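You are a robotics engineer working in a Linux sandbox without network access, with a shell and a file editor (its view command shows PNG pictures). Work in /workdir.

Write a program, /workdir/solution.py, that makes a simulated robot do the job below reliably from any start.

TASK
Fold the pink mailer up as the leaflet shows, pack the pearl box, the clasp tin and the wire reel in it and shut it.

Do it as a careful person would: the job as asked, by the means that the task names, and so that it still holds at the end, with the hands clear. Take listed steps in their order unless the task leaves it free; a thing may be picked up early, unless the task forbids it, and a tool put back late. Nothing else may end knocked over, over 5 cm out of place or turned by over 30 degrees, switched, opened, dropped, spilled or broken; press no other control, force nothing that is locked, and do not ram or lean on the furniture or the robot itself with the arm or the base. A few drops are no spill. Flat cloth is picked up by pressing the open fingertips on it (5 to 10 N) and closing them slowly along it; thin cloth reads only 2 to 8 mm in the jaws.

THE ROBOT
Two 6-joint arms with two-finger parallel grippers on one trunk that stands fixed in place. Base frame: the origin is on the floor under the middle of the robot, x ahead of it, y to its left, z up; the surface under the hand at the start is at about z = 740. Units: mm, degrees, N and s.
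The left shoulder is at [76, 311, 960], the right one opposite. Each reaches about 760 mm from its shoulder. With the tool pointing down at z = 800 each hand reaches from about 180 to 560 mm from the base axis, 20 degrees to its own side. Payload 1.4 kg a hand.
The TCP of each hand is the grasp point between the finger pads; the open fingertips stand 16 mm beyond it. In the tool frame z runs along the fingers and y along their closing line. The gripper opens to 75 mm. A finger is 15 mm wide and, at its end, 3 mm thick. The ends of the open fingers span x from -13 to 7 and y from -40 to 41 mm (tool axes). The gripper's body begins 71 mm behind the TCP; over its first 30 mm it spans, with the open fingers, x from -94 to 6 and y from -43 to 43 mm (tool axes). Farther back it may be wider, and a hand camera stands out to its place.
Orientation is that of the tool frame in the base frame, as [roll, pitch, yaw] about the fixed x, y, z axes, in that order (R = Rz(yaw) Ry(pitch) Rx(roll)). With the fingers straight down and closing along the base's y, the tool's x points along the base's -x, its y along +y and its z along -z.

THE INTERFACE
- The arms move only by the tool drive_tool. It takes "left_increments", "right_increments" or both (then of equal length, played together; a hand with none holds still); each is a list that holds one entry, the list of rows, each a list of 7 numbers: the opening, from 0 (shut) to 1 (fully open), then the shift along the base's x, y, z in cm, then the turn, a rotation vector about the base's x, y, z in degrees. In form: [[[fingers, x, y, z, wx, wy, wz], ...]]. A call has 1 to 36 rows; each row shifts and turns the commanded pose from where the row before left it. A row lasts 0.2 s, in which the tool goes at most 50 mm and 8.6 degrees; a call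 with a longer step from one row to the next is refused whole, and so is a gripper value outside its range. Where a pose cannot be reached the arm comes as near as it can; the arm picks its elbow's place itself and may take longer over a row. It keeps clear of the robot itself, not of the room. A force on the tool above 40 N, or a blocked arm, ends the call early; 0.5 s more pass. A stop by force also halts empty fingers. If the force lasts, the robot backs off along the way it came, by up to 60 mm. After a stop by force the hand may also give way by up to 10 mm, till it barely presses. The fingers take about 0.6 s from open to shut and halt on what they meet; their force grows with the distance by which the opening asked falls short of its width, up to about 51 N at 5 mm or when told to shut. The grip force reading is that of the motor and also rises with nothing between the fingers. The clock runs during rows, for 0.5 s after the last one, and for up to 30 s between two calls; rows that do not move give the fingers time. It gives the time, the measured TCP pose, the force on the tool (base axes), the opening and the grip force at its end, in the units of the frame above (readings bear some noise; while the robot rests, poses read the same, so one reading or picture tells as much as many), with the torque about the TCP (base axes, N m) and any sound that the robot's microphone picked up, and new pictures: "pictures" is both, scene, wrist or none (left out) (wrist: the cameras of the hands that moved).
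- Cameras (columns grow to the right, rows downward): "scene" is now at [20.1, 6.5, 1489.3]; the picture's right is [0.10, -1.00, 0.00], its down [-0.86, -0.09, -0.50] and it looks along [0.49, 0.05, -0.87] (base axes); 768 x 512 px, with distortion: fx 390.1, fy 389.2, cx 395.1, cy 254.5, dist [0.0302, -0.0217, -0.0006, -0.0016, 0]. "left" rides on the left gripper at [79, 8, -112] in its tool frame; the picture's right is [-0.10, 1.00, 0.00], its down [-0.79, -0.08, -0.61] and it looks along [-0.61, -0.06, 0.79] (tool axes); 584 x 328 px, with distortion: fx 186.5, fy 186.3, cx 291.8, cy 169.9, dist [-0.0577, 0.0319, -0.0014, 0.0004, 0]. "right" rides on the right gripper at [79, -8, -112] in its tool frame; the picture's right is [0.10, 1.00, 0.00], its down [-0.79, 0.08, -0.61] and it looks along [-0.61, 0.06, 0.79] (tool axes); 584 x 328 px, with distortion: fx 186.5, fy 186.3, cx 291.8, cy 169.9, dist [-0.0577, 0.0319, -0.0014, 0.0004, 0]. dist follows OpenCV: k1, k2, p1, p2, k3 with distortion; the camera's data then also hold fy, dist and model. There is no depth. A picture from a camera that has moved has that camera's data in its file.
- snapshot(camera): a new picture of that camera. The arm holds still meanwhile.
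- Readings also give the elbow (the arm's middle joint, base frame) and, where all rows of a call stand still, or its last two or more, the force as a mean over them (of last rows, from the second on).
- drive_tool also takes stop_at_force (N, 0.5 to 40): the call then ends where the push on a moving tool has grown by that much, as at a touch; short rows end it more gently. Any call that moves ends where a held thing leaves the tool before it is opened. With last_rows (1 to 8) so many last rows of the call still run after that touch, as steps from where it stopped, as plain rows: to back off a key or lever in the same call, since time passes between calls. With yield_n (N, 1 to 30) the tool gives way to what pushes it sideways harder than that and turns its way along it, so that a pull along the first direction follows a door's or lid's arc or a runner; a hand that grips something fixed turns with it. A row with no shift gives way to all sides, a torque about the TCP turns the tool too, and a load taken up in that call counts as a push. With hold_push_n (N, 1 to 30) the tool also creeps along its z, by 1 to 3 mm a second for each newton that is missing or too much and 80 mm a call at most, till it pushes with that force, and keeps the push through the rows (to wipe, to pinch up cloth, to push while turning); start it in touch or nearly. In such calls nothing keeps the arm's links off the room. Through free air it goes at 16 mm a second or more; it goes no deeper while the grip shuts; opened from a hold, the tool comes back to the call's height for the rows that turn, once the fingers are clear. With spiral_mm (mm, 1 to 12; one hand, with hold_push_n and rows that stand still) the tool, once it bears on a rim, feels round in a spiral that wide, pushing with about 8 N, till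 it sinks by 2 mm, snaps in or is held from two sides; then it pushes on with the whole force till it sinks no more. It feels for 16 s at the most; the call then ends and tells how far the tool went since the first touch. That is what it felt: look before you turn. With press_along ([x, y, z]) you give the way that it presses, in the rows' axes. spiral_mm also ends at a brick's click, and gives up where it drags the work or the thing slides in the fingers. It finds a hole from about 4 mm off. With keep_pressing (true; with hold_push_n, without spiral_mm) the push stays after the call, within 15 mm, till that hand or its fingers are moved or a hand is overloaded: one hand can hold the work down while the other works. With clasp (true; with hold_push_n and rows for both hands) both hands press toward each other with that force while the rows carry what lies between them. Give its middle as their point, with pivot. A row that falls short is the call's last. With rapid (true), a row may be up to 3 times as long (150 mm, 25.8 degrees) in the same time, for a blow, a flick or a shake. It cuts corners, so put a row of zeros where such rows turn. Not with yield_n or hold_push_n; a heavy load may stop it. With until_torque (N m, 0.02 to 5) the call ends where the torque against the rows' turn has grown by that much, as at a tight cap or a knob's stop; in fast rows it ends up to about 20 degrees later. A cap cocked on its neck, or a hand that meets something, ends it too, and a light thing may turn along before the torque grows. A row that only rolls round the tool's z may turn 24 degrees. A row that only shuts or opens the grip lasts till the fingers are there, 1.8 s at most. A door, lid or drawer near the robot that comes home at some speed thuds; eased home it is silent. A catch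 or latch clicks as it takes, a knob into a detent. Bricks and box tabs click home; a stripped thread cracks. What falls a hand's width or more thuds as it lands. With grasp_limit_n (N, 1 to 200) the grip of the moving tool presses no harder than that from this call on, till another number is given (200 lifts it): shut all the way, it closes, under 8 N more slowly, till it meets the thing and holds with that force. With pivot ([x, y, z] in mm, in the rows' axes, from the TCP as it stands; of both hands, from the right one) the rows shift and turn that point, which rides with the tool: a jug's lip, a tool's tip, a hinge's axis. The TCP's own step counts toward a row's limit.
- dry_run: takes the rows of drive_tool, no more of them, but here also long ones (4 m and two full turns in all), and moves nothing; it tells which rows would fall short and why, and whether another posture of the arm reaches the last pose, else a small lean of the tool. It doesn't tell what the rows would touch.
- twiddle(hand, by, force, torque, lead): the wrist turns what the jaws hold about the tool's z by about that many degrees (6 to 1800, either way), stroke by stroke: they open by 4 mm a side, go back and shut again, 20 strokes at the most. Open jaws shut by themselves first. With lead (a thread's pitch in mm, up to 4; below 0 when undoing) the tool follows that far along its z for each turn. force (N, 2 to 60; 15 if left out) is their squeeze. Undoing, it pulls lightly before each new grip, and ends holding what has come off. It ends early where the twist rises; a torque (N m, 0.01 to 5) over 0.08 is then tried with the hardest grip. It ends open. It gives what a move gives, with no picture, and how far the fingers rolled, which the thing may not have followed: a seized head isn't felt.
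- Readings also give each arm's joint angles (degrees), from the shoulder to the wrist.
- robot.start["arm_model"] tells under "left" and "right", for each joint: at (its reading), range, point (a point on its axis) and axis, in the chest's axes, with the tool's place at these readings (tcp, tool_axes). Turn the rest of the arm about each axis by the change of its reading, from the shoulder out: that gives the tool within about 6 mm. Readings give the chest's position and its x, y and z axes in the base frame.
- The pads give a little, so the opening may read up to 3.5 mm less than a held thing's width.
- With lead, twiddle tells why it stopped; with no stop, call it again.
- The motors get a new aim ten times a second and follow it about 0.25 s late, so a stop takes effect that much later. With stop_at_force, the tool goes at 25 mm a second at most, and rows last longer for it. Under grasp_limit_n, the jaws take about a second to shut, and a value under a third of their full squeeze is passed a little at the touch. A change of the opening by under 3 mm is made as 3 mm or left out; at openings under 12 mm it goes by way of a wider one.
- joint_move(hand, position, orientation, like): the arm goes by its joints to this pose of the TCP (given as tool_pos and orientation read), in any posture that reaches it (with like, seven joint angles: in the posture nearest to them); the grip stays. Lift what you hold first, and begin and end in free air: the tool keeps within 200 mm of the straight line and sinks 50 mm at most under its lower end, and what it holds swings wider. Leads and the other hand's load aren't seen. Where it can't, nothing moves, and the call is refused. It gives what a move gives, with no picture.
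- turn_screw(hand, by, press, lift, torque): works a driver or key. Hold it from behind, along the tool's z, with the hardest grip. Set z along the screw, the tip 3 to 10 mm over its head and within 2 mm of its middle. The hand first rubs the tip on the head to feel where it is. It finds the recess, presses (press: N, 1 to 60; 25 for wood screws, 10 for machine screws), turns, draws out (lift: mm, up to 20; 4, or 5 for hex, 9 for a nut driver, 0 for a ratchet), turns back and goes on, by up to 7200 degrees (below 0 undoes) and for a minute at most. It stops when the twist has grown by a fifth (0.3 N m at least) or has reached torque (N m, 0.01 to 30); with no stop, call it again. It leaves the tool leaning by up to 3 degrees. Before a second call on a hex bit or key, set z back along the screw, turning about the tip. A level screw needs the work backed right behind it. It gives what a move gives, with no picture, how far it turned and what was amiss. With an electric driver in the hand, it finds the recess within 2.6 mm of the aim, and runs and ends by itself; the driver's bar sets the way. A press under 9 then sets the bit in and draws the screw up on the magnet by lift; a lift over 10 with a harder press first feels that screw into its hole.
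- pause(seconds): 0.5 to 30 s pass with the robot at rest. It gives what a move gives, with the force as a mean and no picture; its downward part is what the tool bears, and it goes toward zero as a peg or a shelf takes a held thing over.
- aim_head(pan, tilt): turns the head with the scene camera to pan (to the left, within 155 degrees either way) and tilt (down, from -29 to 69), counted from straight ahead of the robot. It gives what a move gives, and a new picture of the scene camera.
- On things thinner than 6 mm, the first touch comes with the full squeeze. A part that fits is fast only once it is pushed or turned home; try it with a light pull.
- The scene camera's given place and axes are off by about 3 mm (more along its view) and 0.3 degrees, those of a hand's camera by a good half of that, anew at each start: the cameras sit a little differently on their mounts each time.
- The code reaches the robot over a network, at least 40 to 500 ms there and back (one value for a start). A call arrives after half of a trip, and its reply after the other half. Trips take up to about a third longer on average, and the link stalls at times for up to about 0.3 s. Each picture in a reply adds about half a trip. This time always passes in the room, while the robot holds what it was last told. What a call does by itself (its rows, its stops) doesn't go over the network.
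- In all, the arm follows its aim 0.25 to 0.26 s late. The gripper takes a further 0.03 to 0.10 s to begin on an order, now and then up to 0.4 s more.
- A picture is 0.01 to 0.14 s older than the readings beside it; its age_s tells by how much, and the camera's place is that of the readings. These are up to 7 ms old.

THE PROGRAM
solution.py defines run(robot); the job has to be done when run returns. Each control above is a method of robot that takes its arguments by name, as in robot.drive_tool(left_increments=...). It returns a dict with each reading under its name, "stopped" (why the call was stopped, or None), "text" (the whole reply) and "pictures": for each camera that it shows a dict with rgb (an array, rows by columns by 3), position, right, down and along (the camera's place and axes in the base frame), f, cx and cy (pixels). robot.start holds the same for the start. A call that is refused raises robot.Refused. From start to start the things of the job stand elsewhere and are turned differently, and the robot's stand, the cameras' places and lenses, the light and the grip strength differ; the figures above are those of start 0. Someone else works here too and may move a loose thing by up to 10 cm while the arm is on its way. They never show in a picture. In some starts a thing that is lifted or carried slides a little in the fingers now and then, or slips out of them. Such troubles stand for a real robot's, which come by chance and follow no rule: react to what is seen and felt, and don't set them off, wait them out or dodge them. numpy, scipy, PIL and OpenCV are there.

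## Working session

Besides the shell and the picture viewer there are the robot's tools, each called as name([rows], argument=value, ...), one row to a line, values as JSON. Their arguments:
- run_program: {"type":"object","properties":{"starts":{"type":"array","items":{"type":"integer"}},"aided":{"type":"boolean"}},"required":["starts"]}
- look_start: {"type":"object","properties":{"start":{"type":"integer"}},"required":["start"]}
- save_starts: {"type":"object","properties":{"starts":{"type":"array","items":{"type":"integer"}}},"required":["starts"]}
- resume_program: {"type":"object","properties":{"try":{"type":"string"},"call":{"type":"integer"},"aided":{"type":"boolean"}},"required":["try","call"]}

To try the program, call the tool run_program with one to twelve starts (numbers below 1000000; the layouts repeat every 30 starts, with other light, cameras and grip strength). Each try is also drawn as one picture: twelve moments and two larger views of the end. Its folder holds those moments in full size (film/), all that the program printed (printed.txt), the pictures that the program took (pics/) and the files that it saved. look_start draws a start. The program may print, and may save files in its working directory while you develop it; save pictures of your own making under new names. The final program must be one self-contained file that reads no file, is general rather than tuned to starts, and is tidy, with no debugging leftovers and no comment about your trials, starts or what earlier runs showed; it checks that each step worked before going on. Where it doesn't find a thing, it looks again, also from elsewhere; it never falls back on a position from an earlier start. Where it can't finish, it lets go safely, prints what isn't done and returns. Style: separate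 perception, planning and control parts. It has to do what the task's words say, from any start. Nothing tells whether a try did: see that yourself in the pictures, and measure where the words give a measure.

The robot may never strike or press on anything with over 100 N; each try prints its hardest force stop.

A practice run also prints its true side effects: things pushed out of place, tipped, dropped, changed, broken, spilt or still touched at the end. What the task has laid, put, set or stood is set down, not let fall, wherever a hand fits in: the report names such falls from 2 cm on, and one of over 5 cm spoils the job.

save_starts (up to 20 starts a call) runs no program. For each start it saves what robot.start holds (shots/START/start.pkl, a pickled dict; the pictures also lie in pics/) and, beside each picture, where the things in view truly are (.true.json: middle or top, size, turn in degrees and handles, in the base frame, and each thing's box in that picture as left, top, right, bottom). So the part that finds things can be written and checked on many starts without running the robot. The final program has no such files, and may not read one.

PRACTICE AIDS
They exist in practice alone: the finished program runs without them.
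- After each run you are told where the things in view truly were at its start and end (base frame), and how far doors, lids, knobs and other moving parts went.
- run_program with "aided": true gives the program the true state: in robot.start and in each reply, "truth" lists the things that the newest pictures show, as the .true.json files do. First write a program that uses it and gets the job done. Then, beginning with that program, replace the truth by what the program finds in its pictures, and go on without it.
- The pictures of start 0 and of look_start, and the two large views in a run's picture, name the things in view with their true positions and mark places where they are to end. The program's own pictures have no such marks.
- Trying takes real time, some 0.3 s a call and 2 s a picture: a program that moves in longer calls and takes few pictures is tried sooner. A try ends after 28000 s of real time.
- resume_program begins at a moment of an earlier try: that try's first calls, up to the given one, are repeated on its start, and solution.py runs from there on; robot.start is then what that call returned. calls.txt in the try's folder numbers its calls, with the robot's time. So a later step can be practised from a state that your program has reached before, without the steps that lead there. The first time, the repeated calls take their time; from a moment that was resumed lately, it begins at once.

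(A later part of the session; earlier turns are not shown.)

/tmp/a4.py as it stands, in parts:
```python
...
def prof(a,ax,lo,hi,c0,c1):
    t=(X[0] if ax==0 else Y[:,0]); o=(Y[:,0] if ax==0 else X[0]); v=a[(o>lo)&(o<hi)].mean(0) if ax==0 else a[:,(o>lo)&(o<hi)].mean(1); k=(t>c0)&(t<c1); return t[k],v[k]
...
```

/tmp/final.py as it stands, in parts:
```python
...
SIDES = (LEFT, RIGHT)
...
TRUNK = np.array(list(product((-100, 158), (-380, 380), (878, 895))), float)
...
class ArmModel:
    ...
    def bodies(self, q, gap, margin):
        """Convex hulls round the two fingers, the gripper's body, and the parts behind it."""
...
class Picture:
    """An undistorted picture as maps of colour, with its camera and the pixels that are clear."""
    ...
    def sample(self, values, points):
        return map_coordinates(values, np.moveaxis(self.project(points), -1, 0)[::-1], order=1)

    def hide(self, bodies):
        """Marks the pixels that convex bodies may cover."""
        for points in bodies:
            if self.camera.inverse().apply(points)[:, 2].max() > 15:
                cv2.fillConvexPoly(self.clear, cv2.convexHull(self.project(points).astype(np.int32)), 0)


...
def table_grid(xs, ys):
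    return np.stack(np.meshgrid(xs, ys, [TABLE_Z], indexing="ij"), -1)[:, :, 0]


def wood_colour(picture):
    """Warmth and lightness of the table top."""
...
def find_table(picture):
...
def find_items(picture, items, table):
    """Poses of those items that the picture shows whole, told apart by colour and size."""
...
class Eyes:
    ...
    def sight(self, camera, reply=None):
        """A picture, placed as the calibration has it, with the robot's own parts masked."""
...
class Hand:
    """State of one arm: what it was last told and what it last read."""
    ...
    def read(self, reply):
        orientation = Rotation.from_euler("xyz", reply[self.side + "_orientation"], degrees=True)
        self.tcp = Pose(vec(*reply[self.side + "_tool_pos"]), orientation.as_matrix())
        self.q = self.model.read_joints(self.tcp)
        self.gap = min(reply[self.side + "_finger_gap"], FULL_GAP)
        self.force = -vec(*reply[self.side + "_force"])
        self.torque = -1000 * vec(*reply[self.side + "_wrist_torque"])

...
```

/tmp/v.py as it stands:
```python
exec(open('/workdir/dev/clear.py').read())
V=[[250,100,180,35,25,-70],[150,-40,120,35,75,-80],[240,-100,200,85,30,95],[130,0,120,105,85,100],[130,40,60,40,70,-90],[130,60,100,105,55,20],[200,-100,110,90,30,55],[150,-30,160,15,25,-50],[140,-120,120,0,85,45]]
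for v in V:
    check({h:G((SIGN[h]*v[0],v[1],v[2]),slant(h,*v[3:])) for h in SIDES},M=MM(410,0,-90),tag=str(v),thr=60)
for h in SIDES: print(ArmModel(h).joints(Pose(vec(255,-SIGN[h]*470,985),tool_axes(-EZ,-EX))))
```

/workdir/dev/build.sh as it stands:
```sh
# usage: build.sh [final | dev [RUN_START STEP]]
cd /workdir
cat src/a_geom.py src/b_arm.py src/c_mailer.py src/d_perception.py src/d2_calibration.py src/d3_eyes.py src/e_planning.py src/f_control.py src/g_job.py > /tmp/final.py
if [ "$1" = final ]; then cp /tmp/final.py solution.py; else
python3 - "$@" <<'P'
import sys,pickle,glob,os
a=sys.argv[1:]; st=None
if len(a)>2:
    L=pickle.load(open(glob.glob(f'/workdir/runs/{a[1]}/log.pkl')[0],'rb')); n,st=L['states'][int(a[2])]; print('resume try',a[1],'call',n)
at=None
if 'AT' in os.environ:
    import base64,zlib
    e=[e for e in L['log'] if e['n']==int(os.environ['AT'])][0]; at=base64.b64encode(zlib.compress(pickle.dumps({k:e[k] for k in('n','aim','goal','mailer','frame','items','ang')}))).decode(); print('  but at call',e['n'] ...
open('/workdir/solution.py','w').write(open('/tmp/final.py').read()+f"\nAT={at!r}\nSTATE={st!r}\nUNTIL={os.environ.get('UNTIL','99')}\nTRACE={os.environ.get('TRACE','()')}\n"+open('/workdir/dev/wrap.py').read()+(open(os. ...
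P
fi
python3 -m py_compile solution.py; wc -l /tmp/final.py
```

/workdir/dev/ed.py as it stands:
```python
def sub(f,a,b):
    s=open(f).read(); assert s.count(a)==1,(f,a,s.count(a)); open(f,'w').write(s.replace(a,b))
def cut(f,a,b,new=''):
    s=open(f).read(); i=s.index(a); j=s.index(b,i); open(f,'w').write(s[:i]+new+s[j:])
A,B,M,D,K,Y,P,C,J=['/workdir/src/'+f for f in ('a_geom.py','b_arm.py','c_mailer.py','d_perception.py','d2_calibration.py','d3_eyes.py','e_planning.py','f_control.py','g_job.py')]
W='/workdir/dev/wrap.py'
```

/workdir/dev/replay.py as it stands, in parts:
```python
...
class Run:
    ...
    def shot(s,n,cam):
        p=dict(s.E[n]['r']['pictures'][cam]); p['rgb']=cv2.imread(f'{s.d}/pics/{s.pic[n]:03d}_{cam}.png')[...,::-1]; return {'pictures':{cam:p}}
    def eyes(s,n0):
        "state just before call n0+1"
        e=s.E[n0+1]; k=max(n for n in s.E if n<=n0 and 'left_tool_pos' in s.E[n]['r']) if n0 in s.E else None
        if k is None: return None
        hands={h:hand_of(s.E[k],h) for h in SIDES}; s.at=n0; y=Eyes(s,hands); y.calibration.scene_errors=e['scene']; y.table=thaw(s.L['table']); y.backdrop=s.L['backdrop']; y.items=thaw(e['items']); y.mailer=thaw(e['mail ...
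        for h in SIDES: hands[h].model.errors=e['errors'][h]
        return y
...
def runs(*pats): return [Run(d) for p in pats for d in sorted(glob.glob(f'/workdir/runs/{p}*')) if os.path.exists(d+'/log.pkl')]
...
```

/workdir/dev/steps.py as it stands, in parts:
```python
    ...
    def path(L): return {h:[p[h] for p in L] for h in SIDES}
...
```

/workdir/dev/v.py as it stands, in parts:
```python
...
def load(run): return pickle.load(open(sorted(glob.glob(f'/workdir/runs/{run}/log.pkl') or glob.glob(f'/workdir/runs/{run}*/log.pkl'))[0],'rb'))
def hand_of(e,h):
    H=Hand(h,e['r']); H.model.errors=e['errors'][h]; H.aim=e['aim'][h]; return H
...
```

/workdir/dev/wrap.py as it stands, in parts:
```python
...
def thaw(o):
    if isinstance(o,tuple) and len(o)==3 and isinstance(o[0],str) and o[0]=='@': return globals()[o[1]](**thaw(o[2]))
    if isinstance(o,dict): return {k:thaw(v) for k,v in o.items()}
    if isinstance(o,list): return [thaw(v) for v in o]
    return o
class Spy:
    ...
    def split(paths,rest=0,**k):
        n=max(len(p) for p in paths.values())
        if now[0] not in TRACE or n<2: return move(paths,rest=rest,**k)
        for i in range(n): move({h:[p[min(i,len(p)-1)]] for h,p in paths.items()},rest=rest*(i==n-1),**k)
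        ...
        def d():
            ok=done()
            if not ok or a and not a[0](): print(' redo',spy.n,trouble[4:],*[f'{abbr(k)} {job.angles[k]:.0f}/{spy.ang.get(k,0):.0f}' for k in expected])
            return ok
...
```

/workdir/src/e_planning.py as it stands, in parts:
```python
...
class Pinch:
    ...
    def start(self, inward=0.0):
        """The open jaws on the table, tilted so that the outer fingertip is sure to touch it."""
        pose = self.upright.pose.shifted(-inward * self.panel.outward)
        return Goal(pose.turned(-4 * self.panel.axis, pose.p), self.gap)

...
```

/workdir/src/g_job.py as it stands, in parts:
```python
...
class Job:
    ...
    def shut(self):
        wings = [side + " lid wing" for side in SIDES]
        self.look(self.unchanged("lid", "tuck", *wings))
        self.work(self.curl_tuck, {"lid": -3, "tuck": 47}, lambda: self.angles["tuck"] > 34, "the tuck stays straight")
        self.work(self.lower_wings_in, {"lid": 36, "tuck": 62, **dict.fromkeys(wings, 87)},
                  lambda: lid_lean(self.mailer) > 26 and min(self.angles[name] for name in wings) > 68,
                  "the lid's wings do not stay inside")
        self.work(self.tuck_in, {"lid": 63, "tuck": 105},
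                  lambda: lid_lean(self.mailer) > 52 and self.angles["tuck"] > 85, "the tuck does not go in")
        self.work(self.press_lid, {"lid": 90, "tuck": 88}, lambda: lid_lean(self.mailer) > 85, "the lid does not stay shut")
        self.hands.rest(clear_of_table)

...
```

resume_program(try="131_start12", call=503, aided=true)

```text
start 12: the program ran to its end; ended at 1245 s after 100 calls; force stops 0; side effects: none; picture: runs/132_start12/film.png
truly, at the start (base frame, mm): pink mailer middle [453.0, 6.0, 741.0], turned -57.0 degrees; pearl box middle [408.0, 301.0, 748.0], turned 171.0 degrees; pink mailer inside top [457.0, 8.0, 743.0], turned -57.0 degrees; clasp tin middle [447.0, 446.0, 748.0], turned 176.0 degrees; wire reel middle [376.0, -349.0, 748.0], turned 133.0 degrees; pink mailer left inner wall middle [345.0, 173.0, 741.0], turned to 0.0 degrees (shut 90.0, open 0.0); pink mailer left wall top middle [363.0, 144.0, 741.0], turned to 0.0 degrees (shut 90.0, open 0.0); pink mailer left outer wall middle [382.0, 115.0, 741.0], turned to -0.0 degrees (shut 90.0, open 0.0); pink mailer left back ear middle [461.0, 154.0, 741.0], turned to 0.0 degrees (shut 90.0, open 0.0); pink mailer left front ear middle [315.0, 59.0, 741.0], turned to -0.0 degrees (shut 90.0, open 0.0); pink mailer left lid wing middle [540.0, 193.0, 741.0], turned to 0.0 degrees (shut 90.0, open 0.0); pink mailer back wall middle [527.0, 54.0, 741.0], turned to -0.0 degrees (shut 90.0, open 0.0); pink mailer front wall middle [380.0, -42.0, 741.0], turned to 0.0 degrees (shut 90.0, open 0.0); pink mailer lid middle [600.0, 101.0, 741.0], turned to -0.0 degrees (shut 90.0, open 0.0); pink mailer right front ear middle [446.0, -142.0, 741.0],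 turned to -0.0 degrees (shut 90.0, open 0.0); pink mailer tuck flap middle [669.0, 146.0, 741.0], turned to -0.0 degrees (shut 90.0, open 0.0)
truly, at the end (base frame, mm): 
truly, parts that move: pink mailer left inner wall turns from 90 (shut) to 0 (open) degrees: 0 at the start, 0 to 109.4 on the way, 96.8 at the end; pink mailer left wall top turns from 90 (shut) to 0 (open) degrees: 0 at the start, -0.2 to 98.9 on the way, 82.5 at the end; pink mailer left outer wall turns from 90 (shut) to 0 (open) degrees: -0 at the start, -0.1 to 90.4 on the way, 89.6 at the end; pink mailer left back ear turns from 90 (shut) to 0 (open) degrees: 0 at the start, -34.3 to 154.4 on the way, 89.5 at the end; pink mailer left front ear turns from 90 (shut) to 0 (open) degrees: -0 at the start, -25 to 168.4 on the way, 89.5 at the end; pink mailer left lid wing turns from 90 (shut) to 0 (open) degrees: 0 at the start, 0 to 91.4 on the way, 89 at the end; pink mailer back wall turns from 90 (shut) to 0 (open) degrees: -0 at the start, -0.1 to 156.6 on the way, 91.1 at the end; pink mailer front wall turns from 90 (shut) to 0 (open) degrees: 0 at the start, 0 to 145.6 on the way, 89.3 at the end
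DONE calls 603 t 1245 cpu 11
```

```bash
cd /workdir && cat runs/132_start12/verbose.txt; python3 dev/v.py 132_start12 541 582 lr lid,LLW,RLW,tuck | cut -c1-200
```

```text
-- 10 shutting the lid 503 1061.2
506 shut [438.  -3.] -91 d[ 2. -0.] -0 t0 lid -24/-16 tuck 1/-1 LLW -4/0 RLW -16/-13
519 take_front_wall [426.  -0.] -90 d[ 3. -2.] -0 t0
541 attempt [426.   1.] -90 d[ 4. -1.] -0 t0 lid -11/-6 tuck 47/49
558 lower_wings_in [446.   1.] -89 d[ 4. -1.] -0 t0 lid 28/33 tuck 51/49 LLW 88/90 RLW 89/87
573 attempt [449.  -1.] -89 d[ 4. -1.] 0 t0 lid 39/46 tuck 69/61 LLW 101/88 RLW 76/88
594 attempt [438.  -5.] -90 d[ 3. -1.] 0 t0 lid 69/73 tuck 114/101
602 attempt [439.  -5.] -90 d[ 4. -1.] -0 t0 lid 95/91 tuck 86/88?
542 lower_win l[-160 62 170] e[0 -3 0] F[0 3 1] g48 r[161 65 169] e[2 0 0] F[0 0 1] g48
543 lower_win l[-160 65 169] e[0 0 -1] F[-1 6 2] g48 r[162 66 168] e[3 1 -1] F[0 -4 0] g48 => [422, 2] -90 t0 LLW0 lid-6 RLW-13 tuck49
545 lower_win l[-126 64 142] e[3 0 1] F[0 -1 -1] g48 r[130 65 142] e[1 1 1] F[-1 -2 -1] g48
546 lower_win l[-128 62 137] e[1 -2 -4] F[0 -6 0] g48 r[128 63 139] e[0 -1 -2] F[0 1 -1] g48
547 lower_win l[-129 64 138] e[0 0 -3] F[0 -1 1] g48 r[129 63 140] e[0 -1 -1] F[0 1 0] g48
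548 lower_win l[-130 64 139] e[-1 0 -2] F[0 -1 0] g48 r[129 63 140] e[0 -1 -1] F[0 1 0] g48
549 lower_win l[-130 63 140] e[-1 -1 -1] F[0 -1 0] g2 r[129 63 141] e[0 -1 0] F[0 0 0] g2
550 lower_win l[-85 17 132] e[0 -2 -2] F[1 2 -2] g2 r[86 19 134] e[0 -1 1] F[-2 4 0] g2
551 lower_win l[-85 5 132] e[1 0 -2] F[0 1 -1] g2 r[85 4 134] e[0 -1 1] F[0 1 -2] g2
552 lower_win l[-85 -20 100] e[1 0 -3] F[1 -2 -1] g2 r[85 -19 103] e[0 0 0] F[1 0 -3] g2
553 lower_win l[-85 -20 101] e[1 0 -2] F[1 -1 0] g2 r[85 -19 103] e[0 0 0] F[0 0 -2] g2
554 leave_win l[-85 -20 101] e[1 -1 -2] F[0 -2 -3] g2 r[87 -19 104] e[0 0 1] F[-1 0 -1] g12
555 leave_win l[-85 -20 101] e[1 0 -2] F[1 -2 -2] g2 r[133 -47 132] e[1 0 0] F[1 -2 4] g12
556 leave_win l[-85 -20 101] e[1 0 -2] F[0 -1 -2] g2 r[202 -50 189] e[2 0 -1] F[0 0 0] g12 => [442, 2] -89 t0 LLW90 lid33 RLW87 tuck49
559 lower_win l[-84 -25 101] e[1 -1 -2] F[-1 -1 -3] g2 r[87 -12 189] e[2 -1 -1] F[-1 1 0] g22
560 lower_win l[-84 -25 101] e[1 -1 -2] F[0 -1 -2] g2 r[15 1 171] e[0 2 3] F[-1 -1 -1] g22
561 lower_win l[-84 -25 101] e[1 -1 -2] F[0 -1 -3] g2 r[16 -1 166] e[1 0 -2] F[0 0 0] g22
562 lower_win l[-84 -25 101] e[1 -1 -2] F[0 -2 -3] g2 r[16 -1 166] e[1 0 -2] F[0 0 -1] g22
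563 lower_win l[-84 -25 101] e[1 -1 -2] F[-1 -1 -3] g2 r[15 -1 166] e[0 0 -2] F[0 3 1] g22
564 lower_win l[-84 -25 101] e[1 -1 -2] F[0 -2 -3] g2 r[18 -2 159] e[3 -1 -1] F[1 -2 -4] g22
565 leave_win l[-89 -22 100] e[-2 -2 -3] F[1 1 1] g12 r[18 -1 158] e[3 0 -1] F[0 -2 -4] g22
566 leave_win l[-130 -49 130] e[2 -1 -2] F[-1 0 2] g12 r[18 -1 158] e[3 0 -2] F[0 -1 -2] g22
567 leave_win l[-198 -54 188] e[2 -2 -2] F[0 0 1] g12 r[18 -1 158] e[3 0 -2] F[0 -1 -3] g22
568 lower_win l[-198 -54 188] e[2 -1 -2] F[0 0 1] g12 r[18 -34 118] e[3 -2 -7] F[0 -1 -1] g22
569 lower_win l[-198 -54 189] e[2 -1 -1] F[-1 0 1] g12 r[17 -5 180] e[2 0 -1] F[-1 2 0] g22
570 lower_win l[-198 -54 189] e[2 -1 -1] F[0 1 1] g12 r[201 -58 190] e[1 1 0] F[1 -1 0] g22 => [445, 0] -89 t0 LLW88 lid46 RLW88 tuck61
574 tuck_in l[-200 -57 189] e[2 -1 -1] F[0 0 1] g12 r[83 -31 161] e[2 0 -1] F[0 -2 0] g74 => [445, 0] -89 t0 LLW88 lid46 RLW88 tuck61
576 tuck_in l[-200 -57 189] e[2 -1 -1] F[0 0 1] g12 r[12 -19 133] e[1 1 3] F[2 -4 -2] g74
577 tuck_in l[-200 -56 189] e[2 -1 -1] F[-1 -1 1] g12 r[12 -21 128] e[1 -1 -2] F[1 -5 -1] g74
578 tuck_in l[-200 -56 189] e[2 -1 -1] F[0 -1 0] g12 r[11 -21 128] e[0 -1 -2] F[0 1 1] g74
579 tuck_in l[-200 -56 189] e[2 -1 -1] F[0 0 0] g12 r[11 -20 129] e[0 0 -1] F[0 0 1] g74
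580 tuck_in l[-200 -56 189] e[2 -1 -1] F[0 0 0] g12 r[12 -23 113] e[1 -3 3] F[-3 4 0] g74
581 tuck_in l[-200 -56 189] e[2 -1 -1] F[-1 1 1] g12 r[13 -21 110] e[2 -4 4] F[-3 7 -4] g74
582 tuck_in l[-200 -56 189] e[2 -1 -1] F[0 0 0] g12 r[12 -23 104] e[1 -8 -1] F[1 -2 -4] g70
```

```bash
cd /workdir && python3 - <<'E'
exec(open('/workdir/dev/ed.py').read())
sub(J,'for name in wings) > 68','for name in wings) > 62')
E
sh dev/build.sh dev
```

```text
2316 /tmp/final.py
```

run_program(starts=[13,15,17,18,19,20], aided=true)

```text
start 13: the program ran to its end; ended at 1481 s after 652 calls; force stops 0; side effects: none; picture: runs/133_start13/film.png
truly, at the start (base frame, mm): pink mailer middle [415.0, 95.0, 741.0], turned -101.0 degrees; pearl box middle [334.0, 420.0, 748.0], turned -74.0 degrees; pink mailer inside top [419.0, 94.0, 743.0], turned -101.0 degrees; clasp tin middle [538.0, 354.0, 748.0], turned 47.0 degrees; wire reel middle [614.0, -211.0, 748.0], turned -33.0 degrees; pink mailer right front ear middle [307.0, -7.0, 741.0], turned to -0.0 degrees (shut 90.0, open 0.0); pink mailer right outer wall middle [390.0, -33.0, 741.0], turned to -0.0 degrees (shut 90.0, open 0.0); pink mailer right wall top middle [384.0, -67.0, 741.0], turned to 0.0 degrees (shut 90.0, open 0.0); pink mailer front wall middle [329.0, 111.0, 741.0], turned to 0.0 degrees (shut 90.0, open 0.0); pink mailer right inner wall middle [377.0, -101.0, 741.0], turned to 0.0 degrees (shut 90.0, open 0.0); pink mailer left front ear middle [353.0, 229.0, 741.0], turned to -0.0 degrees (shut 90.0, open 0.0); pink mailer left outer wall middle [440.0, 222.0, 741.0], turned to -0.0 degrees (shut 90.0, open 0.0); pink mailer left wall top middle [447.0, 256.0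, 741.0], turned to 0.0 degrees (shut 90.0, open 0.0); pink mailer right back ear middle [477.0, -40.0, 741.0], turned to 0.0 degrees (shut 90.0, open 0.0); pink mailer left inner wall middle [453.0, 290.0, 741.0], turned to 0.0 degrees (shut 90.0, open 0.0); pink mailer back wall middle [502.0, 78.0, 741.0], turned to -0.0 degrees (shut 90.0, open 0.0)
truly, at the end (base frame, mm): 
truly, parts that move: pink mailer right front ear turns from 90 (shut) to 0 (open) degrees: -0 at the start, -37.8 to 170.4 on the way, 89.5 at the end; pink mailer right outer wall turns from 90 (shut) to 0 (open) degrees: -0 at the start, -0.1 to 90.4 on the way, 89.6 at the end; pink mailer right wall top turns from 90 (shut) to 0 (open) degrees: 0 at the start, -0.1 to 99.2 on the way, 83.5 at the end; pink mailer front wall turns from 90 (shut) to 0 (open) degrees: 0 at the start, 0 to 149.3 on the way, 89.3 at the end; pink mailer right inner wall turns from 90 (shut) to 0 (open) degrees: 0 at the start, 0 to 106.6 on the way, 95.8 at the end; pink mailer left front ear turns from 90 (shut) to 0 (open) degrees: -0 at the start, -37.8 to 166.7 on the way, 89.5 at the end; pink mailer left outer wall turns from 90 (shut) to 0 (open) degrees: -0 at the start, -0.9 to 90.4 on the way, 89.6 at the end; pink mailer left wall top turns from 90 (shut) to 0 (open) degrees: 0 at the start, -0.5 to 98.8 on the way, 85 at the end
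 redo 72 front wall stays flat FW 14/15
 ! 274 tip_front_wall stopped in row 7 (left hand): the arm was blocked (hand on something outside); the commanded pose is now the m
 setback 274 tip_front_wall stopped in row 7 (left hand): the arm was blocked (hand on s
 redo 284 front wall does not stay up FW 48/47 LFE -0/0 RFE 1/0 BW 84/82 lid -22/-19
 ! 456 snap_tabs heard: click, click
 ! 490 snap_tabs stopped in row 3 (right hand): the held thing left the tool; the commanded pose is now the measured one
 ! 493 snap_tabs heard: click, click
 setback 537 pick the item has been moved
DONE calls 652 t 1481 cpu 67

start 15: the program ran to its end; ended at 1593 s after 651 calls; force stops 1, the hardest at 40 N; side effects: none; picture: runs/133_start15/film.png
truly, at the start (base frame, mm): pink mailer middle [456.0, -76.0, 741.0], turned -89.0 degrees; pearl box middle [487.0, 252.0, 748.0], turned -167.0 degrees; pink mailer inside top [460.0, -76.0, 743.0], turned -89.0 degrees; clasp tin middle [580.0, 187.0, 748.0], turned 98.0 degrees; wire reel middle [545.0, -350.0, 748.0], turned 32.0 degrees; pink mailer front wall middle [368.0, -77.0, 741.0], turned to 0.0 degrees (shut 90.0, open 0.0); pink mailer right front ear middle [371.0, -197.0, 741.0], turned to -0.0 degrees (shut 90.0, open 0.0); pink mailer right outer wall middle [458.0, -206.0, 741.0], turned to -0.0 degrees (shut 90.0, open 0.0); pink mailer left front ear middle [368.0, 43.0, 741.0], turned to -0.0 degrees (shut 90.0, open 0.0); pink mailer right wall top middle [458.0, -241.0, 741.0], turned to 0.0 degrees (shut 90.0, open 0.0); pink mailer right inner wall middle [459.0, -275.0, 741.0], turned to 0.0 degrees (shut 90.0, open 0.0); pink mailer left outer wall middle [454.0, 54.0, 741.0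], turned to -0.0 degrees (shut 90.0, open 0.0); pink mailer back wall middle [544.0, -75.0, 741.0], turned to -0.0 degrees (shut 90.0, open 0.0); pink mailer right back ear middle [544.0, -195.0, 741.0], turned to 0.0 degrees (shut 90.0, open 0.0); pink mailer left wall top middle [454.0, 89.0, 741.0], turned to 0.0 degrees (shut 90.0, open 0.0); pink mailer left inner wall middle [453.0, 123.0, 741.0], turned to 0.0 degrees (shut 90.0, open 0.0)
truly, at the end (base frame, mm): 
truly, parts that move: pink mailer front wall turns from 90 (shut) to 0 (open) degrees: 0 at the start, 0 to 146.7 on the way, 89.2 at the end; pink mailer right front ear turns from 90 (shut) to 0 (open) degrees: -0 at the start, -27.9 to 171 on the way, 89.5 at the end; pink mailer right outer wall turns from 90 (shut) to 0 (open) degrees: -0 at the start, -0.1 to 90.4 on the way, 89.6 at the end; pink mailer left front ear turns from 90 (shut) to 0 (open) degrees: -0 at the start, -27.9 to 169.6 on the way, 89.5 at the end; pink mailer right wall top turns from 90 (shut) to 0 (open) degrees: 0 at the start, -0.1 to 99.3 on the way, 83.1 at the end; pink mailer right inner wall turns from 90 (shut) to 0 (open) degrees: 0 at the start, 0 to 109.6 on the way, 96.2 at the end; pink mailer left outer wall turns from 90 (shut) to 0 (open) degrees: -0 at the start, -0.2 to 90.7 on the way, 89.6 at the end; pink mailer back wall turns from 90 (shut) to 0 (open) degrees: -0 at the start, -0 to 152.2 on the way, 91.2 at the end
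 redo 86 front wall stays flat FW 19/20
 ! 93 pinch_up stopped in row 16 (right hand): the force on the tool passed its limit at 40 N (the readings are from after th
 setback 93 pinch_up stopped in row 16 (right hand): the force on the tool passed
 ! 444 snap_tabs stopped in row 3 (left hand): the held thing left the tool; the commanded pose is now the measured one
 ! 455 snap_tabs heard: click, click
 ! 492 snap_tabs stopped in row 3 (right hand): the held thing left the tool; the commanded pose is now the measured one
 ! 495 snap_tabs heard: click, click
DONE calls 651 t 1593 cpu 62

start 17: the program ran to its end; ended at 64 s after 29 calls; force stops 0; side effects: none; picture: runs/133_start17/film.png
truly, at the start (base frame, mm): pink mailer middle [317.0, 115.0, 741.0], turned -115.0 degrees; pearl box middle [322.0, 391.0, 748.0], turned 169.0 degrees; pink mailer inside top [321.0, 113.0, 743.0], turned -115.0 degrees; clasp tin middle [519.0, 353.0, 748.0], turned -19.0 degrees; wire reel middle [263.0, -182.0, 748.0], turned 151.0 degrees; pink mailer right outer wall middle [262.0, -3.0, 741.0], turned to -0.0 degrees (shut 90.0, open 0.0); pink mailer right wall top middle [247.0, -34.0, 741.0], turned to 0.0 degrees (shut 90.0, open 0.0); pink mailer right inner wall middle [232.0, -65.0, 741.0], turned to 0.0 degrees (shut 90.0, open 0.0); pink mailer right back ear middle [344.0, -31.0, 741.0], turned to 0.0 degrees (shut 90.0, open 0.0); pink mailer right front ear middle [188.0, 43.0, 741.0], turned to -0.0 degrees (shut 90.0, open 0.0); pink mailer left front ear middle [290.0, 260.0, 741.0], turned to -0.0 degrees (shut 90.0, open 0.0); pink mailer left outer wall middle [373.0, 232.0, 741.0], turned to -0.0 degrees (shut 90.0,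 open 0.0); pink mailer left wall top middle [388.0, 264.0, 741.0], turned to 0.0 degrees (shut 90.0, open 0.0); pink mailer back wall middle [397.0, 77.0, 741.0], turned to -0.0 degrees (shut 90.0, open 0.0); pink mailer right lid wing middle [428.0, -60.0, 741.0], turned to 0.0 degrees (shut 90.0, open 0.0); pink mailer left inner wall middle [402.0, 295.0, 741.0], turned to 0.0 degrees (shut 90.0, open 0.0)
truly, at the end (base frame, mm): pink mailer middle [317.0, 115.0, 741.0], turned -115.0 degrees; pearl box middle [322.0, 391.0, 748.0], turned 169.0 degrees; pink mailer inside top [321.0, 113.0, 743.0], turned -115.0 degrees; clasp tin middle [519.0, 353.0, 748.0], turned -19.0 degrees; wire reel middle [263.0, -182.0, 748.0], turned 151.0 degrees; pink mailer left outer wall middle [373.0, 232.0, 741.0], turned to -0.0 degrees (shut 90.0, open 0.0); pink mailer left wall top middle [388.0, 264.0, 741.0], turned to 0.0 degrees (shut 90.0, open 0.0); pink mailer left back ear middle [447.0, 186.0, 741.0], turned to 0.0 degrees (shut 90.0, open 0.0); pink mailer left inner wall middle [402.0, 295.0, 741.0], turned to 0.0 degrees (shut 90.0, open 0.0); pink mailer left front ear middle [290.0, 260.0, 741.0], turned to -0.0 degrees (shut 90.0, open 0.0); pink mailer back wall middle [397.0, 77.0, 741.0], turned to -0.0 degrees (shut 90.0, open 0.0); pink mailer left lid wing middle [522.0, 140.0, 741.0], turned to 0.0 degrees (shut 90.0, open 0.0); pink mailer right lid wing middle [428.0, -60.0, 741.0], turned to 0.0 degrees (shut 90.0, open 0.0); pink mailer front wall middle [238.0, 152.0, 741.0], turned to 0.0 degrees (shut 90.0, open 0.0); pink mailer right back ear middle [344.0, -31.0, 741.0], turned to 0.0 degrees (shut 90.0, open 0.0); pink mailer lid middle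 [475.0, 40.0, 741.0], turned to -0.0 degrees (shut 90.0, open 0.0)
truly, parts that move: pink mailer right outer wall turns from 90 (shut) to 0 (open) degrees: -0 at the start, -0 to -0 on the way, -0 at the end; pink mailer right wall top turns from 90 (shut) to 0 (open) degrees: 0 at the start, 0 to 0 on the way, 0 at the end; pink mailer right inner wall turns from 90 (shut) to 0 (open) degrees: 0 at the start, 0 to 0 on the way, 0 at the end; pink mailer right back ear turns from 90 (shut) to 0 (open) degrees: 0 at the start, 0 to 0 on the way, 0 at the end; pink mailer right front ear turns from 90 (shut) to 0 (open) degrees: -0 at the start, -0 to -0 on the way, -0 at the end; pink mailer left front ear turns from 90 (shut) to 0 (open) degrees: -0 at the start, -0 to -0 on the way, -0 at the end; pink mailer left outer wall turns from 90 (shut) to 0 (open) degrees: -0 at the start, -0 to -0 on the way, -0 at the end; pink mailer left wall top turns from 90 (shut) to 0 (open) degrees: 0 at the start, 0 to 0 on the way, 0 at the end
FAILED step 0 29 Failure('not to be seen: wire reel')
calls 29 t 64 cpu 10

start 18: the program ran to its end; ended at 1483 s after 680 calls; force stops 1, the hardest at 40 N; side effects: none; picture: runs/133_start18/film.png
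truly, at the start (base frame, mm): pink mailer middle [462.0, 139.0, 741.0], turned -73.0 degrees; pearl box middle [505.0, 459.0, 748.0], turned -12.0 degrees; pink mailer inside top [466.0, 140.0, 743.0], turned -73.0 degrees; clasp tin middle [645.0, 379.0, 748.0], turned -179.0 degrees; wire reel middle [630.0, -77.0, 748.0], turned 177.0 degrees; pink mailer left front ear middle [345.0, 229.0, 741.0], turned to -0.0 degrees (shut 90.0, open 0.0); pink mailer right front ear middle [414.0, 0.0, 741.0], turned to -0.0 degrees (shut 90.0, open 0.0); pink mailer left wall top middle [415.0, 297.0, 741.0], turned to 0.0 degrees (shut 90.0, open 0.0); pink mailer left outer wall middle [425.0, 264.0, 741.0], turned to -0.0 degrees (shut 90.0, open 0.0); pink mailer left inner wall middle [405.0, 330.0, 741.0], turned to 0.0 degrees (shut 90.0, open 0.0); pink mailer front wall middle [378.0, 114.0, 741.0], turned to 0.0 degrees (shut 90.0, open 0.0); pink mailer left back ear middle [511.0, 279.0, 741.0], turned to 0.0 degrees (shut 90.0, open 0.0); pink mailer right outer wall middle [500.0, 15.0, 741.0], turned to -0.0 degrees (shut 90.0, open 0.0); pink mailer right wall top middle [510.0, -19.0, 741.0], turned to 0.0 degrees (shut 90.0, open 0.0); pink mailer right inner wall middle [519.0, -52.0, 741.0], turned to 0.0 degrees (shut 90.0, open 0.0); pink mailer back wall middle [547.0, 165.0, 741.0], turned to -0.0 degrees (shut 90.0, open 0.0)
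truly, at the end (base frame, mm): 
truly, parts that move: pink mailer left front ear turns from 90 (shut) to 0 (open) degrees: -0 at the start, -27.9 to 164.1 on the way, 89.5 at the end; pink mailer right front ear turns from 90 (shut) to 0 (open) degrees: -0 at the start, -27.9 to 170 on the way, 89.5 at the end; pink mailer left wall top turns from 90 (shut) to 0 (open) degrees: 0 at the start, 0 to 90 on the way, 79.9 at the end; pink mailer left outer wall turns from 90 (shut) to 0 (open) degrees: -0 at the start, -0.1 to 90.6 on the way, 89.6 at the end; pink mailer left inner wall turns from 90 (shut) to 0 (open) degrees: 0 at the start, 0 to 110.1 on the way, 99.3 at the end; pink mailer front wall turns from 90 (shut) to 0 (open) degrees: 0 at the start, 0 to 146.9 on the way, 89.3 at the end; pink mailer left back ear turns from 90 (shut) to 0 (open) degrees: 0 at the start, -71 to 156.4 on the way, 89.5 at the end; pink mailer right outer wall turns from 90 (shut) to 0 (open) degrees: -0 at the start, -0.1 to 90.4 on the way, 89.6 at the end
 redo 76 front wall stays flat FW 19/19
 ! 239 tip_back_wall the left forearm leant on something, up to 12 N
 ! 240 finish the left forearm leant on something, up to 10 N
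 ! 241 finish the left forearm leant on something, up to 10 N
 ! 242 finish the left forearm leant on something, up to 9 N
 ! 376 turn_ears_in stopped in row 3 (right hand): the force on the tool passed its limit at 40 N (the readings are from after the
 setback 376 turn_ears_in stopped in row 3 (right hand): the force on the tool passed 
 redo 387 right ears do not stay in RBE -40/-39 RFE -13/-13 BW 83/81 FW 77/77 lid -19/-17
 ! 482 snap_tabs stopped in row 4 (left hand): the held thing left the tool; the commanded pose is now the measured one
 ! 485 snap_tabs heard: click, click
 ! 518 snap_tabs stopped in row 4 (right hand): the held thing left the tool; the commanded pose is now the measured one
 ! 521 snap_tabs heard: click, click
DONE calls 680 t 1483 cpu 68

start 19: the program ran to its end; ended at 1488 s after 652 calls; force stops 0; side effects: none; picture: runs/133_start19/film.png
truly, at the start (base frame, mm): pink mailer middle [495.0, 124.0, 741.0], turned -179.0 degrees; pearl box middle [552.0, 452.0, 748.0], turned -154.0 degrees; pink mailer inside top [495.0, 120.0, 743.0], turned -179.0 degrees; clasp tin middle [415.0, 384.0, 748.0], turned 44.0 degrees; wire reel middle [554.0, -263.0, 748.0], turned -123.0 degrees; pink mailer right front ear middle [373.0, 208.0, 741.0], turned to -0.0 degrees (shut 90.0, open 0.0); pink mailer right wall top middle [330.0, 120.0, 741.0], turned to 0.0 degrees (shut 90.0, open 0.0); pink mailer right outer wall middle [365.0, 121.0, 741.0], turned to -0.0 degrees (shut 90.0, open 0.0); pink mailer right inner wall middle [296.0, 119.0, 741.0], turned to 0.0 degrees (shut 90.0, open 0.0); pink mailer front wall middle [493.0, 212.0, 741.0], turned to 0.0 degrees (shut 90.0, open 0.0); pink mailer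 right lid wing middle [389.0, -53.0, 741.0], turned to 0.0 degrees (shut 90.0, open 0.0); pink mailer right back ear middle [377.0, 35.0, 741.0], turned to 0.0 degrees (shut 90.0, open 0.0); pink mailer lid middle [500.0, -50.0, 741.0], turned to -0.0 degrees (shut 90.0, open 0.0); pink mailer back wall middle [497.0, 36.0, 741.0], turned to -0.0 degrees (shut 90.0, open 0.0); pink mailer tuck flap middle [502.0, -133.0, 741.0], turned to -0.0 degrees (shut 90.0, open 0.0); pink mailer left front ear middle [613.0, 214.0, 741.0], turned to -0.0 degrees (shut 90.0, open 0.0)
truly, at the end (base frame, mm): 
truly, parts that move: pink mailer right front ear turns from 90 (shut) to 0 (open) degrees: -0 at the start, -32 to 168.3 on the way, 89.5 at the end; pink mailer right wall top turns from 90 (shut) to 0 (open) degrees: 0 at the start, -0.1 to 99.3 on the way, 81.2 at the end; pink mailer right outer wall turns from 90 (shut) to 0 (open) degrees: -0 at the start, -0.2 to 90.4 on the way, 89.6 at the end; pink mailer right inner wall turns from 90 (shut) to 0 (open) degrees: 0 at the start, -0.1 to 111.3 on the way, 98.1 at the end; pink mailer front wall turns from 90 (shut) to 0 (open) degrees: 0 at the start, -0.3 to 148 on the way, 89.3 at the end; pink mailer right lid wing turns from 90 (shut) to 0 (open) degrees: 0 at the start, -16.3 to 93.2 on the way, 89 at the end; pink mailer right back ear turns from 90 (shut) to 0 (open) degrees: 0 at the start, -65.2 to 153.6 on the way, 89.5 at the end; pink mailer lid turns from 90 (shut) to 0 (open) degrees: -0 at the start, -39.5 to 91.5 on the way, 91.5 at the end
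 setback 57 confirm the mailer has been moved
 redo 96 front wall stays flat FW 14/15
 ! 463 snap_tabs heard: click, click
 ! 497 snap_tabs heard: click, click
 ! 582 curl_tuck the left forearm leant on something, up to 16 N
 ! 583 curl_tuck the left forearm leant on something, up to 10 N
DONE calls 652 t 1488 cpu 66

start 20: the program ran to its end; ended at 1253 s after 612 calls; force stops 0; side effects: none; picture: runs/133_start20/film.png
truly, at the start (base frame, mm): pink mailer middle [439.0, -25.0, 741.0], turned -62.0 degrees; pearl box middle [438.0, 298.0, 748.0], turned 172.0 degrees; pink mailer inside top [443.0, -24.0, 743.0], turned -62.0 degrees; clasp tin middle [599.0, 336.0, 748.0], turned -29.0 degrees; wire reel middle [419.0, -265.0, 748.0], turned 108.0 degrees; pink mailer left inner wall middle [346.0, 150.0, 741.0], turned to 0.0 degrees (shut 90.0, open 0.0); pink mailer left wall top middle [362.0, 120.0, 741.0], turned to 0.0 degrees (shut 90.0, open 0.0); pink mailer left outer wall middle [378.0, 89.0, 741.0], turned to -0.0 degrees (shut 90.0, open 0.0); pink mailer left back ear middle [460.0, 121.0, 741.0], turned to 0.0 degrees (shut 90.0, open 0.0); pink mailer left front ear middle [306.0, 40.0, 741.0], turned to -0.0 degrees (shut 90.0, open 0.0); pink mailer front wall middle [362.0, -67.0, 741.0], turned to 0.0 degrees (shut 90.0, open 0.0); pink mailer left lid wing middle [542.0, 154.0, 741.0], turned to 0.0 degrees (shut 90.0, open 0.0); pink mailer back wall middle [517.0, 16.0, 741.0], turned to -0.0 degrees (shut 90.0, open 0.0); pink mailer right front ear middle [419.0, -172.0, 741.0], turned to -0.0 degrees (shut 90.0, open 0.0); pink mailer lid middle [593.0, 56.0, 741.0], turned to -0.0 degrees (shut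 90.0, open 0.0); pink mailer right outer wall middle [500.0, -140.0, 741.0], turned to -0.0 degrees (shut 90.0, open 0.0)
truly, at the end (base frame, mm): 
truly, parts that move: pink mailer left inner wall turns from 90 (shut) to 0 (open) degrees: 0 at the start, 0 to 106.8 on the way, 97 at the end; pink mailer left wall top turns from 90 (shut) to 0 (open) degrees: 0 at the start, -0.1 to 97.6 on the way, 82.3 at the end; pink mailer left outer wall turns from 90 (shut) to 0 (open) degrees: -0 at the start, -0.1 to 90.4 on the way, 89.6 at the end; pink mailer left back ear turns from 90 (shut) to 0 (open) degrees: 0 at the start, -41.8 to 154.8 on the way, 89.5 at the end; pink mailer left front ear turns from 90 (shut) to 0 (open) degrees: -0 at the start, -21.6 to 168.7 on the way, 89.5 at the end; pink mailer front wall turns from 90 (shut) to 0 (open) degrees: 0 at the start, 0 to 144.2 on the way, 89.2 at the end; pink mailer left lid wing turns from 90 (shut) to 0 (open) degrees: 0 at the start, 0 to 91.9 on the way, 89 at the end; pink mailer back wall turns from 90 (shut) to 0 (open) degrees: -0 at the start, -0.1 to 150.3 on the way, 91.2 at the end
 redo 82 front wall stays flat FW 21/20
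 ! 431 snap_tabs heard: click, click
 ! 462 snap_tabs heard: click, click
DONE calls 612 t 1253 cpu 63
```

```bash
cd /workdir && cat > /tmp/r3.py <<'E'
import sys; sys.path.insert(0,'/workdir/dev')
from replay import *
R=runs('133_start17')[0]
out=[]
print(thaw(R.L['table']))
for n,e in R.E.items():
    if e['where']=='find' and 'scene' in e['r']['pictures'] and e['call']=='snapshot' and len(out)<2:
        y=R.eyes(n-1); p=y.sight('scene').picture
        wood,wl=wood_colour(p); print(n,wood,wl)
        foreign = np.clip((wood - 0.2 - p.warmth) / 0.28, 0, 1) * (1 - p.pink)
        im=cv2.imread(f'{R.d}/pics/{R.pic[n]:03d}_scene.png')
        out.append(np.hstack([im,cv2.cvtColor((foreign*255*(0.5+0.5*p.clear)).astype(np.uint8),cv2.COLOR_GRAY2BGR)]))
        print(find_items(p,y.items,y.table).keys())
cv2.imwrite('/tmp/a.png',out[0])
E
python3 /tmp/r3.py
```

```text
Table(edge=np.float64(296.0), leaflet=np.float64(680.0))
11 0.5953374 4.265204
dict_keys(['clasp tin', 'pearl box'])
15 0.5902068 4.2724843
dict_keys(['pearl box'])
```

View /tmp/a.png

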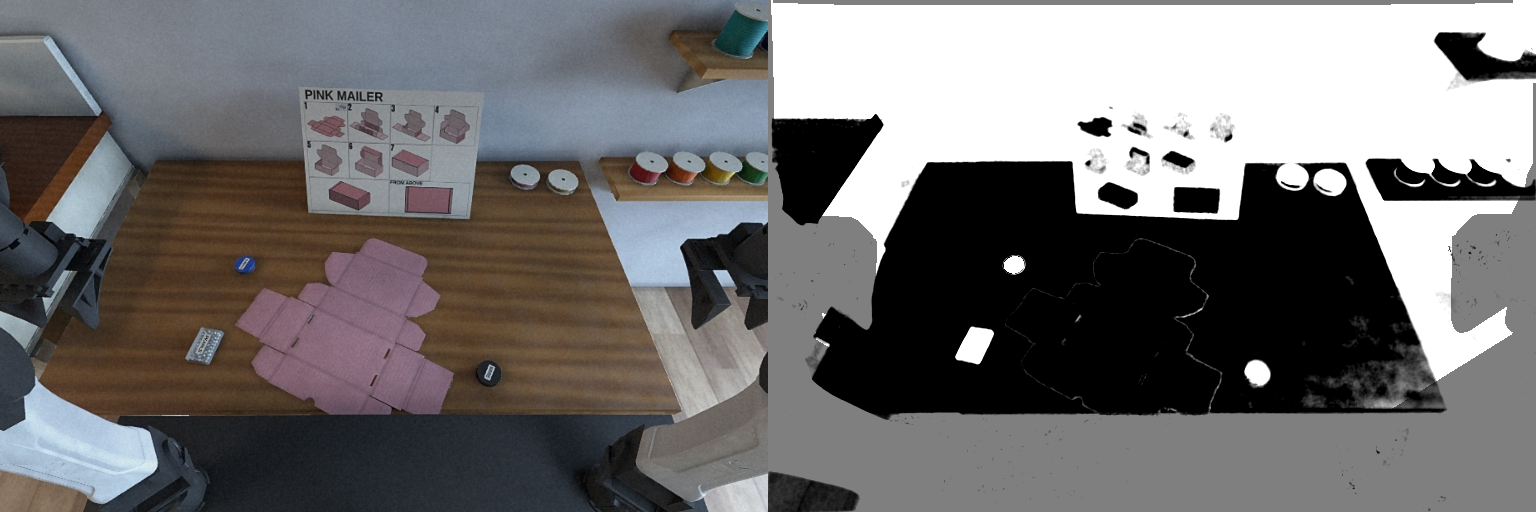

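```bash
cd /workdir && cat > dev/tableeval.py <<'E'
import sys; sys.path.insert(0,'/workdir/dev')
from replay import *
import json
def scenes():
    for s in sorted(int(x) for x in os.listdir('/workdir/shots')):
        st=pickle.load(open(f'/workdir/shots/{s}/start.pkl','rb')); p=Picture(st['pictures']['scene']); p.hide([TRUNK])
        for h in SIDES: H=Hand(h,st); p.hide(H.model.bodies(H.q,H.gap,8))
        yield s,'shot',p
    for R in runs('1[0-9][0-9]_'):
        if 1 not in R.E: continue
        try:
            n=min(n for n,e in R.E.items() if e['call']=='snapshot'); e=R.E[n]; k=max(m for m in R.E if m<n and 'left_tool_pos' in R.E[m]['r'])
            p=Picture(R.shot(n,'scene')['pictures']['scene']); p.hide([TRUNK])
            for h in SIDES: H=hand_of(R.E[k],h); p.hide(H.model.bodies(H.q,H.gap,8))
        except Exception as x: continue
        yield int(R.d.split('start')[-1]),R.d[-11:],p
if __name__=='__main__':
    by={}; prof={}
    for s,name,p in scenes():
        t=find_table(p); by.setdefault(s%30,[]).append(f'{t.edge:.0f}/{t.leaflet:.0f}')
        xs, ys = np.arange(180, 450, 2.0), np.arange(-540, 541, 4.0)
        prof[s,name]=[wood_colour(p)]+[p.sample(v,table_grid(xs,ys)) for v in (p.warmth,p.light,p.pink,p.clear)]
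    for k in sorted(by): print(k,*by[k])
    pickle.dump(prof,open('/tmp/prof.pkl','wb'))
E
python3 dev/tableeval.py
```

```text
0 288/762 290/762 290/762
1 180/958 194/676
2 236/710 236/712
3 180/832 194/690 194/690
4 290/876 292/750
5 286/874 286/766 286/766
6 334/930 336/820
7 288/900 290/788 290/788
8 238/722 238/720 238/722
9 242/726 242/726 242/718
10 238/958 238/724 238/724
11 180/958 194/684 194/682
12 284/784 284/784 284/784
13 236/842 236/712 236/712
14 340/958 340/808 336/808
15 340/840 340/840
16 238/738 238/722 240/724
17 256/882 296/680
18 334/912 336/810
19 240/946 238/738
20 288/958 288/788
21 242/946 244/716
22 240/944
23 294/936
24 244/958
25 290/882 292/772 290/768
26 236/884
27 288/958
28 180/958
29 290/958
```

```bash
cd /workdir && cat > /tmp/p.py <<'E'
import pickle,numpy as np,cv2
prof=pickle.load(open('/tmp/prof.pkl','rb'))
xs=np.arange(180,450,2.0)
ims=[]
for (s,name),((wood,wl),w,l,pk,c) in prof.items():
    if name=='shot' and s%30 not in (17,22,23,24,26,27,28,29): continue
    known=(c>0)&(pk<0.2)
    a=np.clip((w-wood+0.5)/0.7,0,1)*255; im=np.dstack([a,a,a]); im[~known]=(120,0,0); im=im[::-1].astype(np.uint8).copy()
    cv2.putText(im,f'{s}',(3,14),0,0.5,(0,0,255),1); ims.append(cv2.copyMakeBorder(im,2,2,2,2,0,value=(0,255,0)))
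while len(ims)%5: ims.append(ims[0]*0)
cv2.imwrite('/tmp/a.png',np.vstack([np.hstack(ims[i:i+5]) for i in range(0,len(ims),5)]))
E
python3 /tmp/p.py
```

```text
(no output)
```

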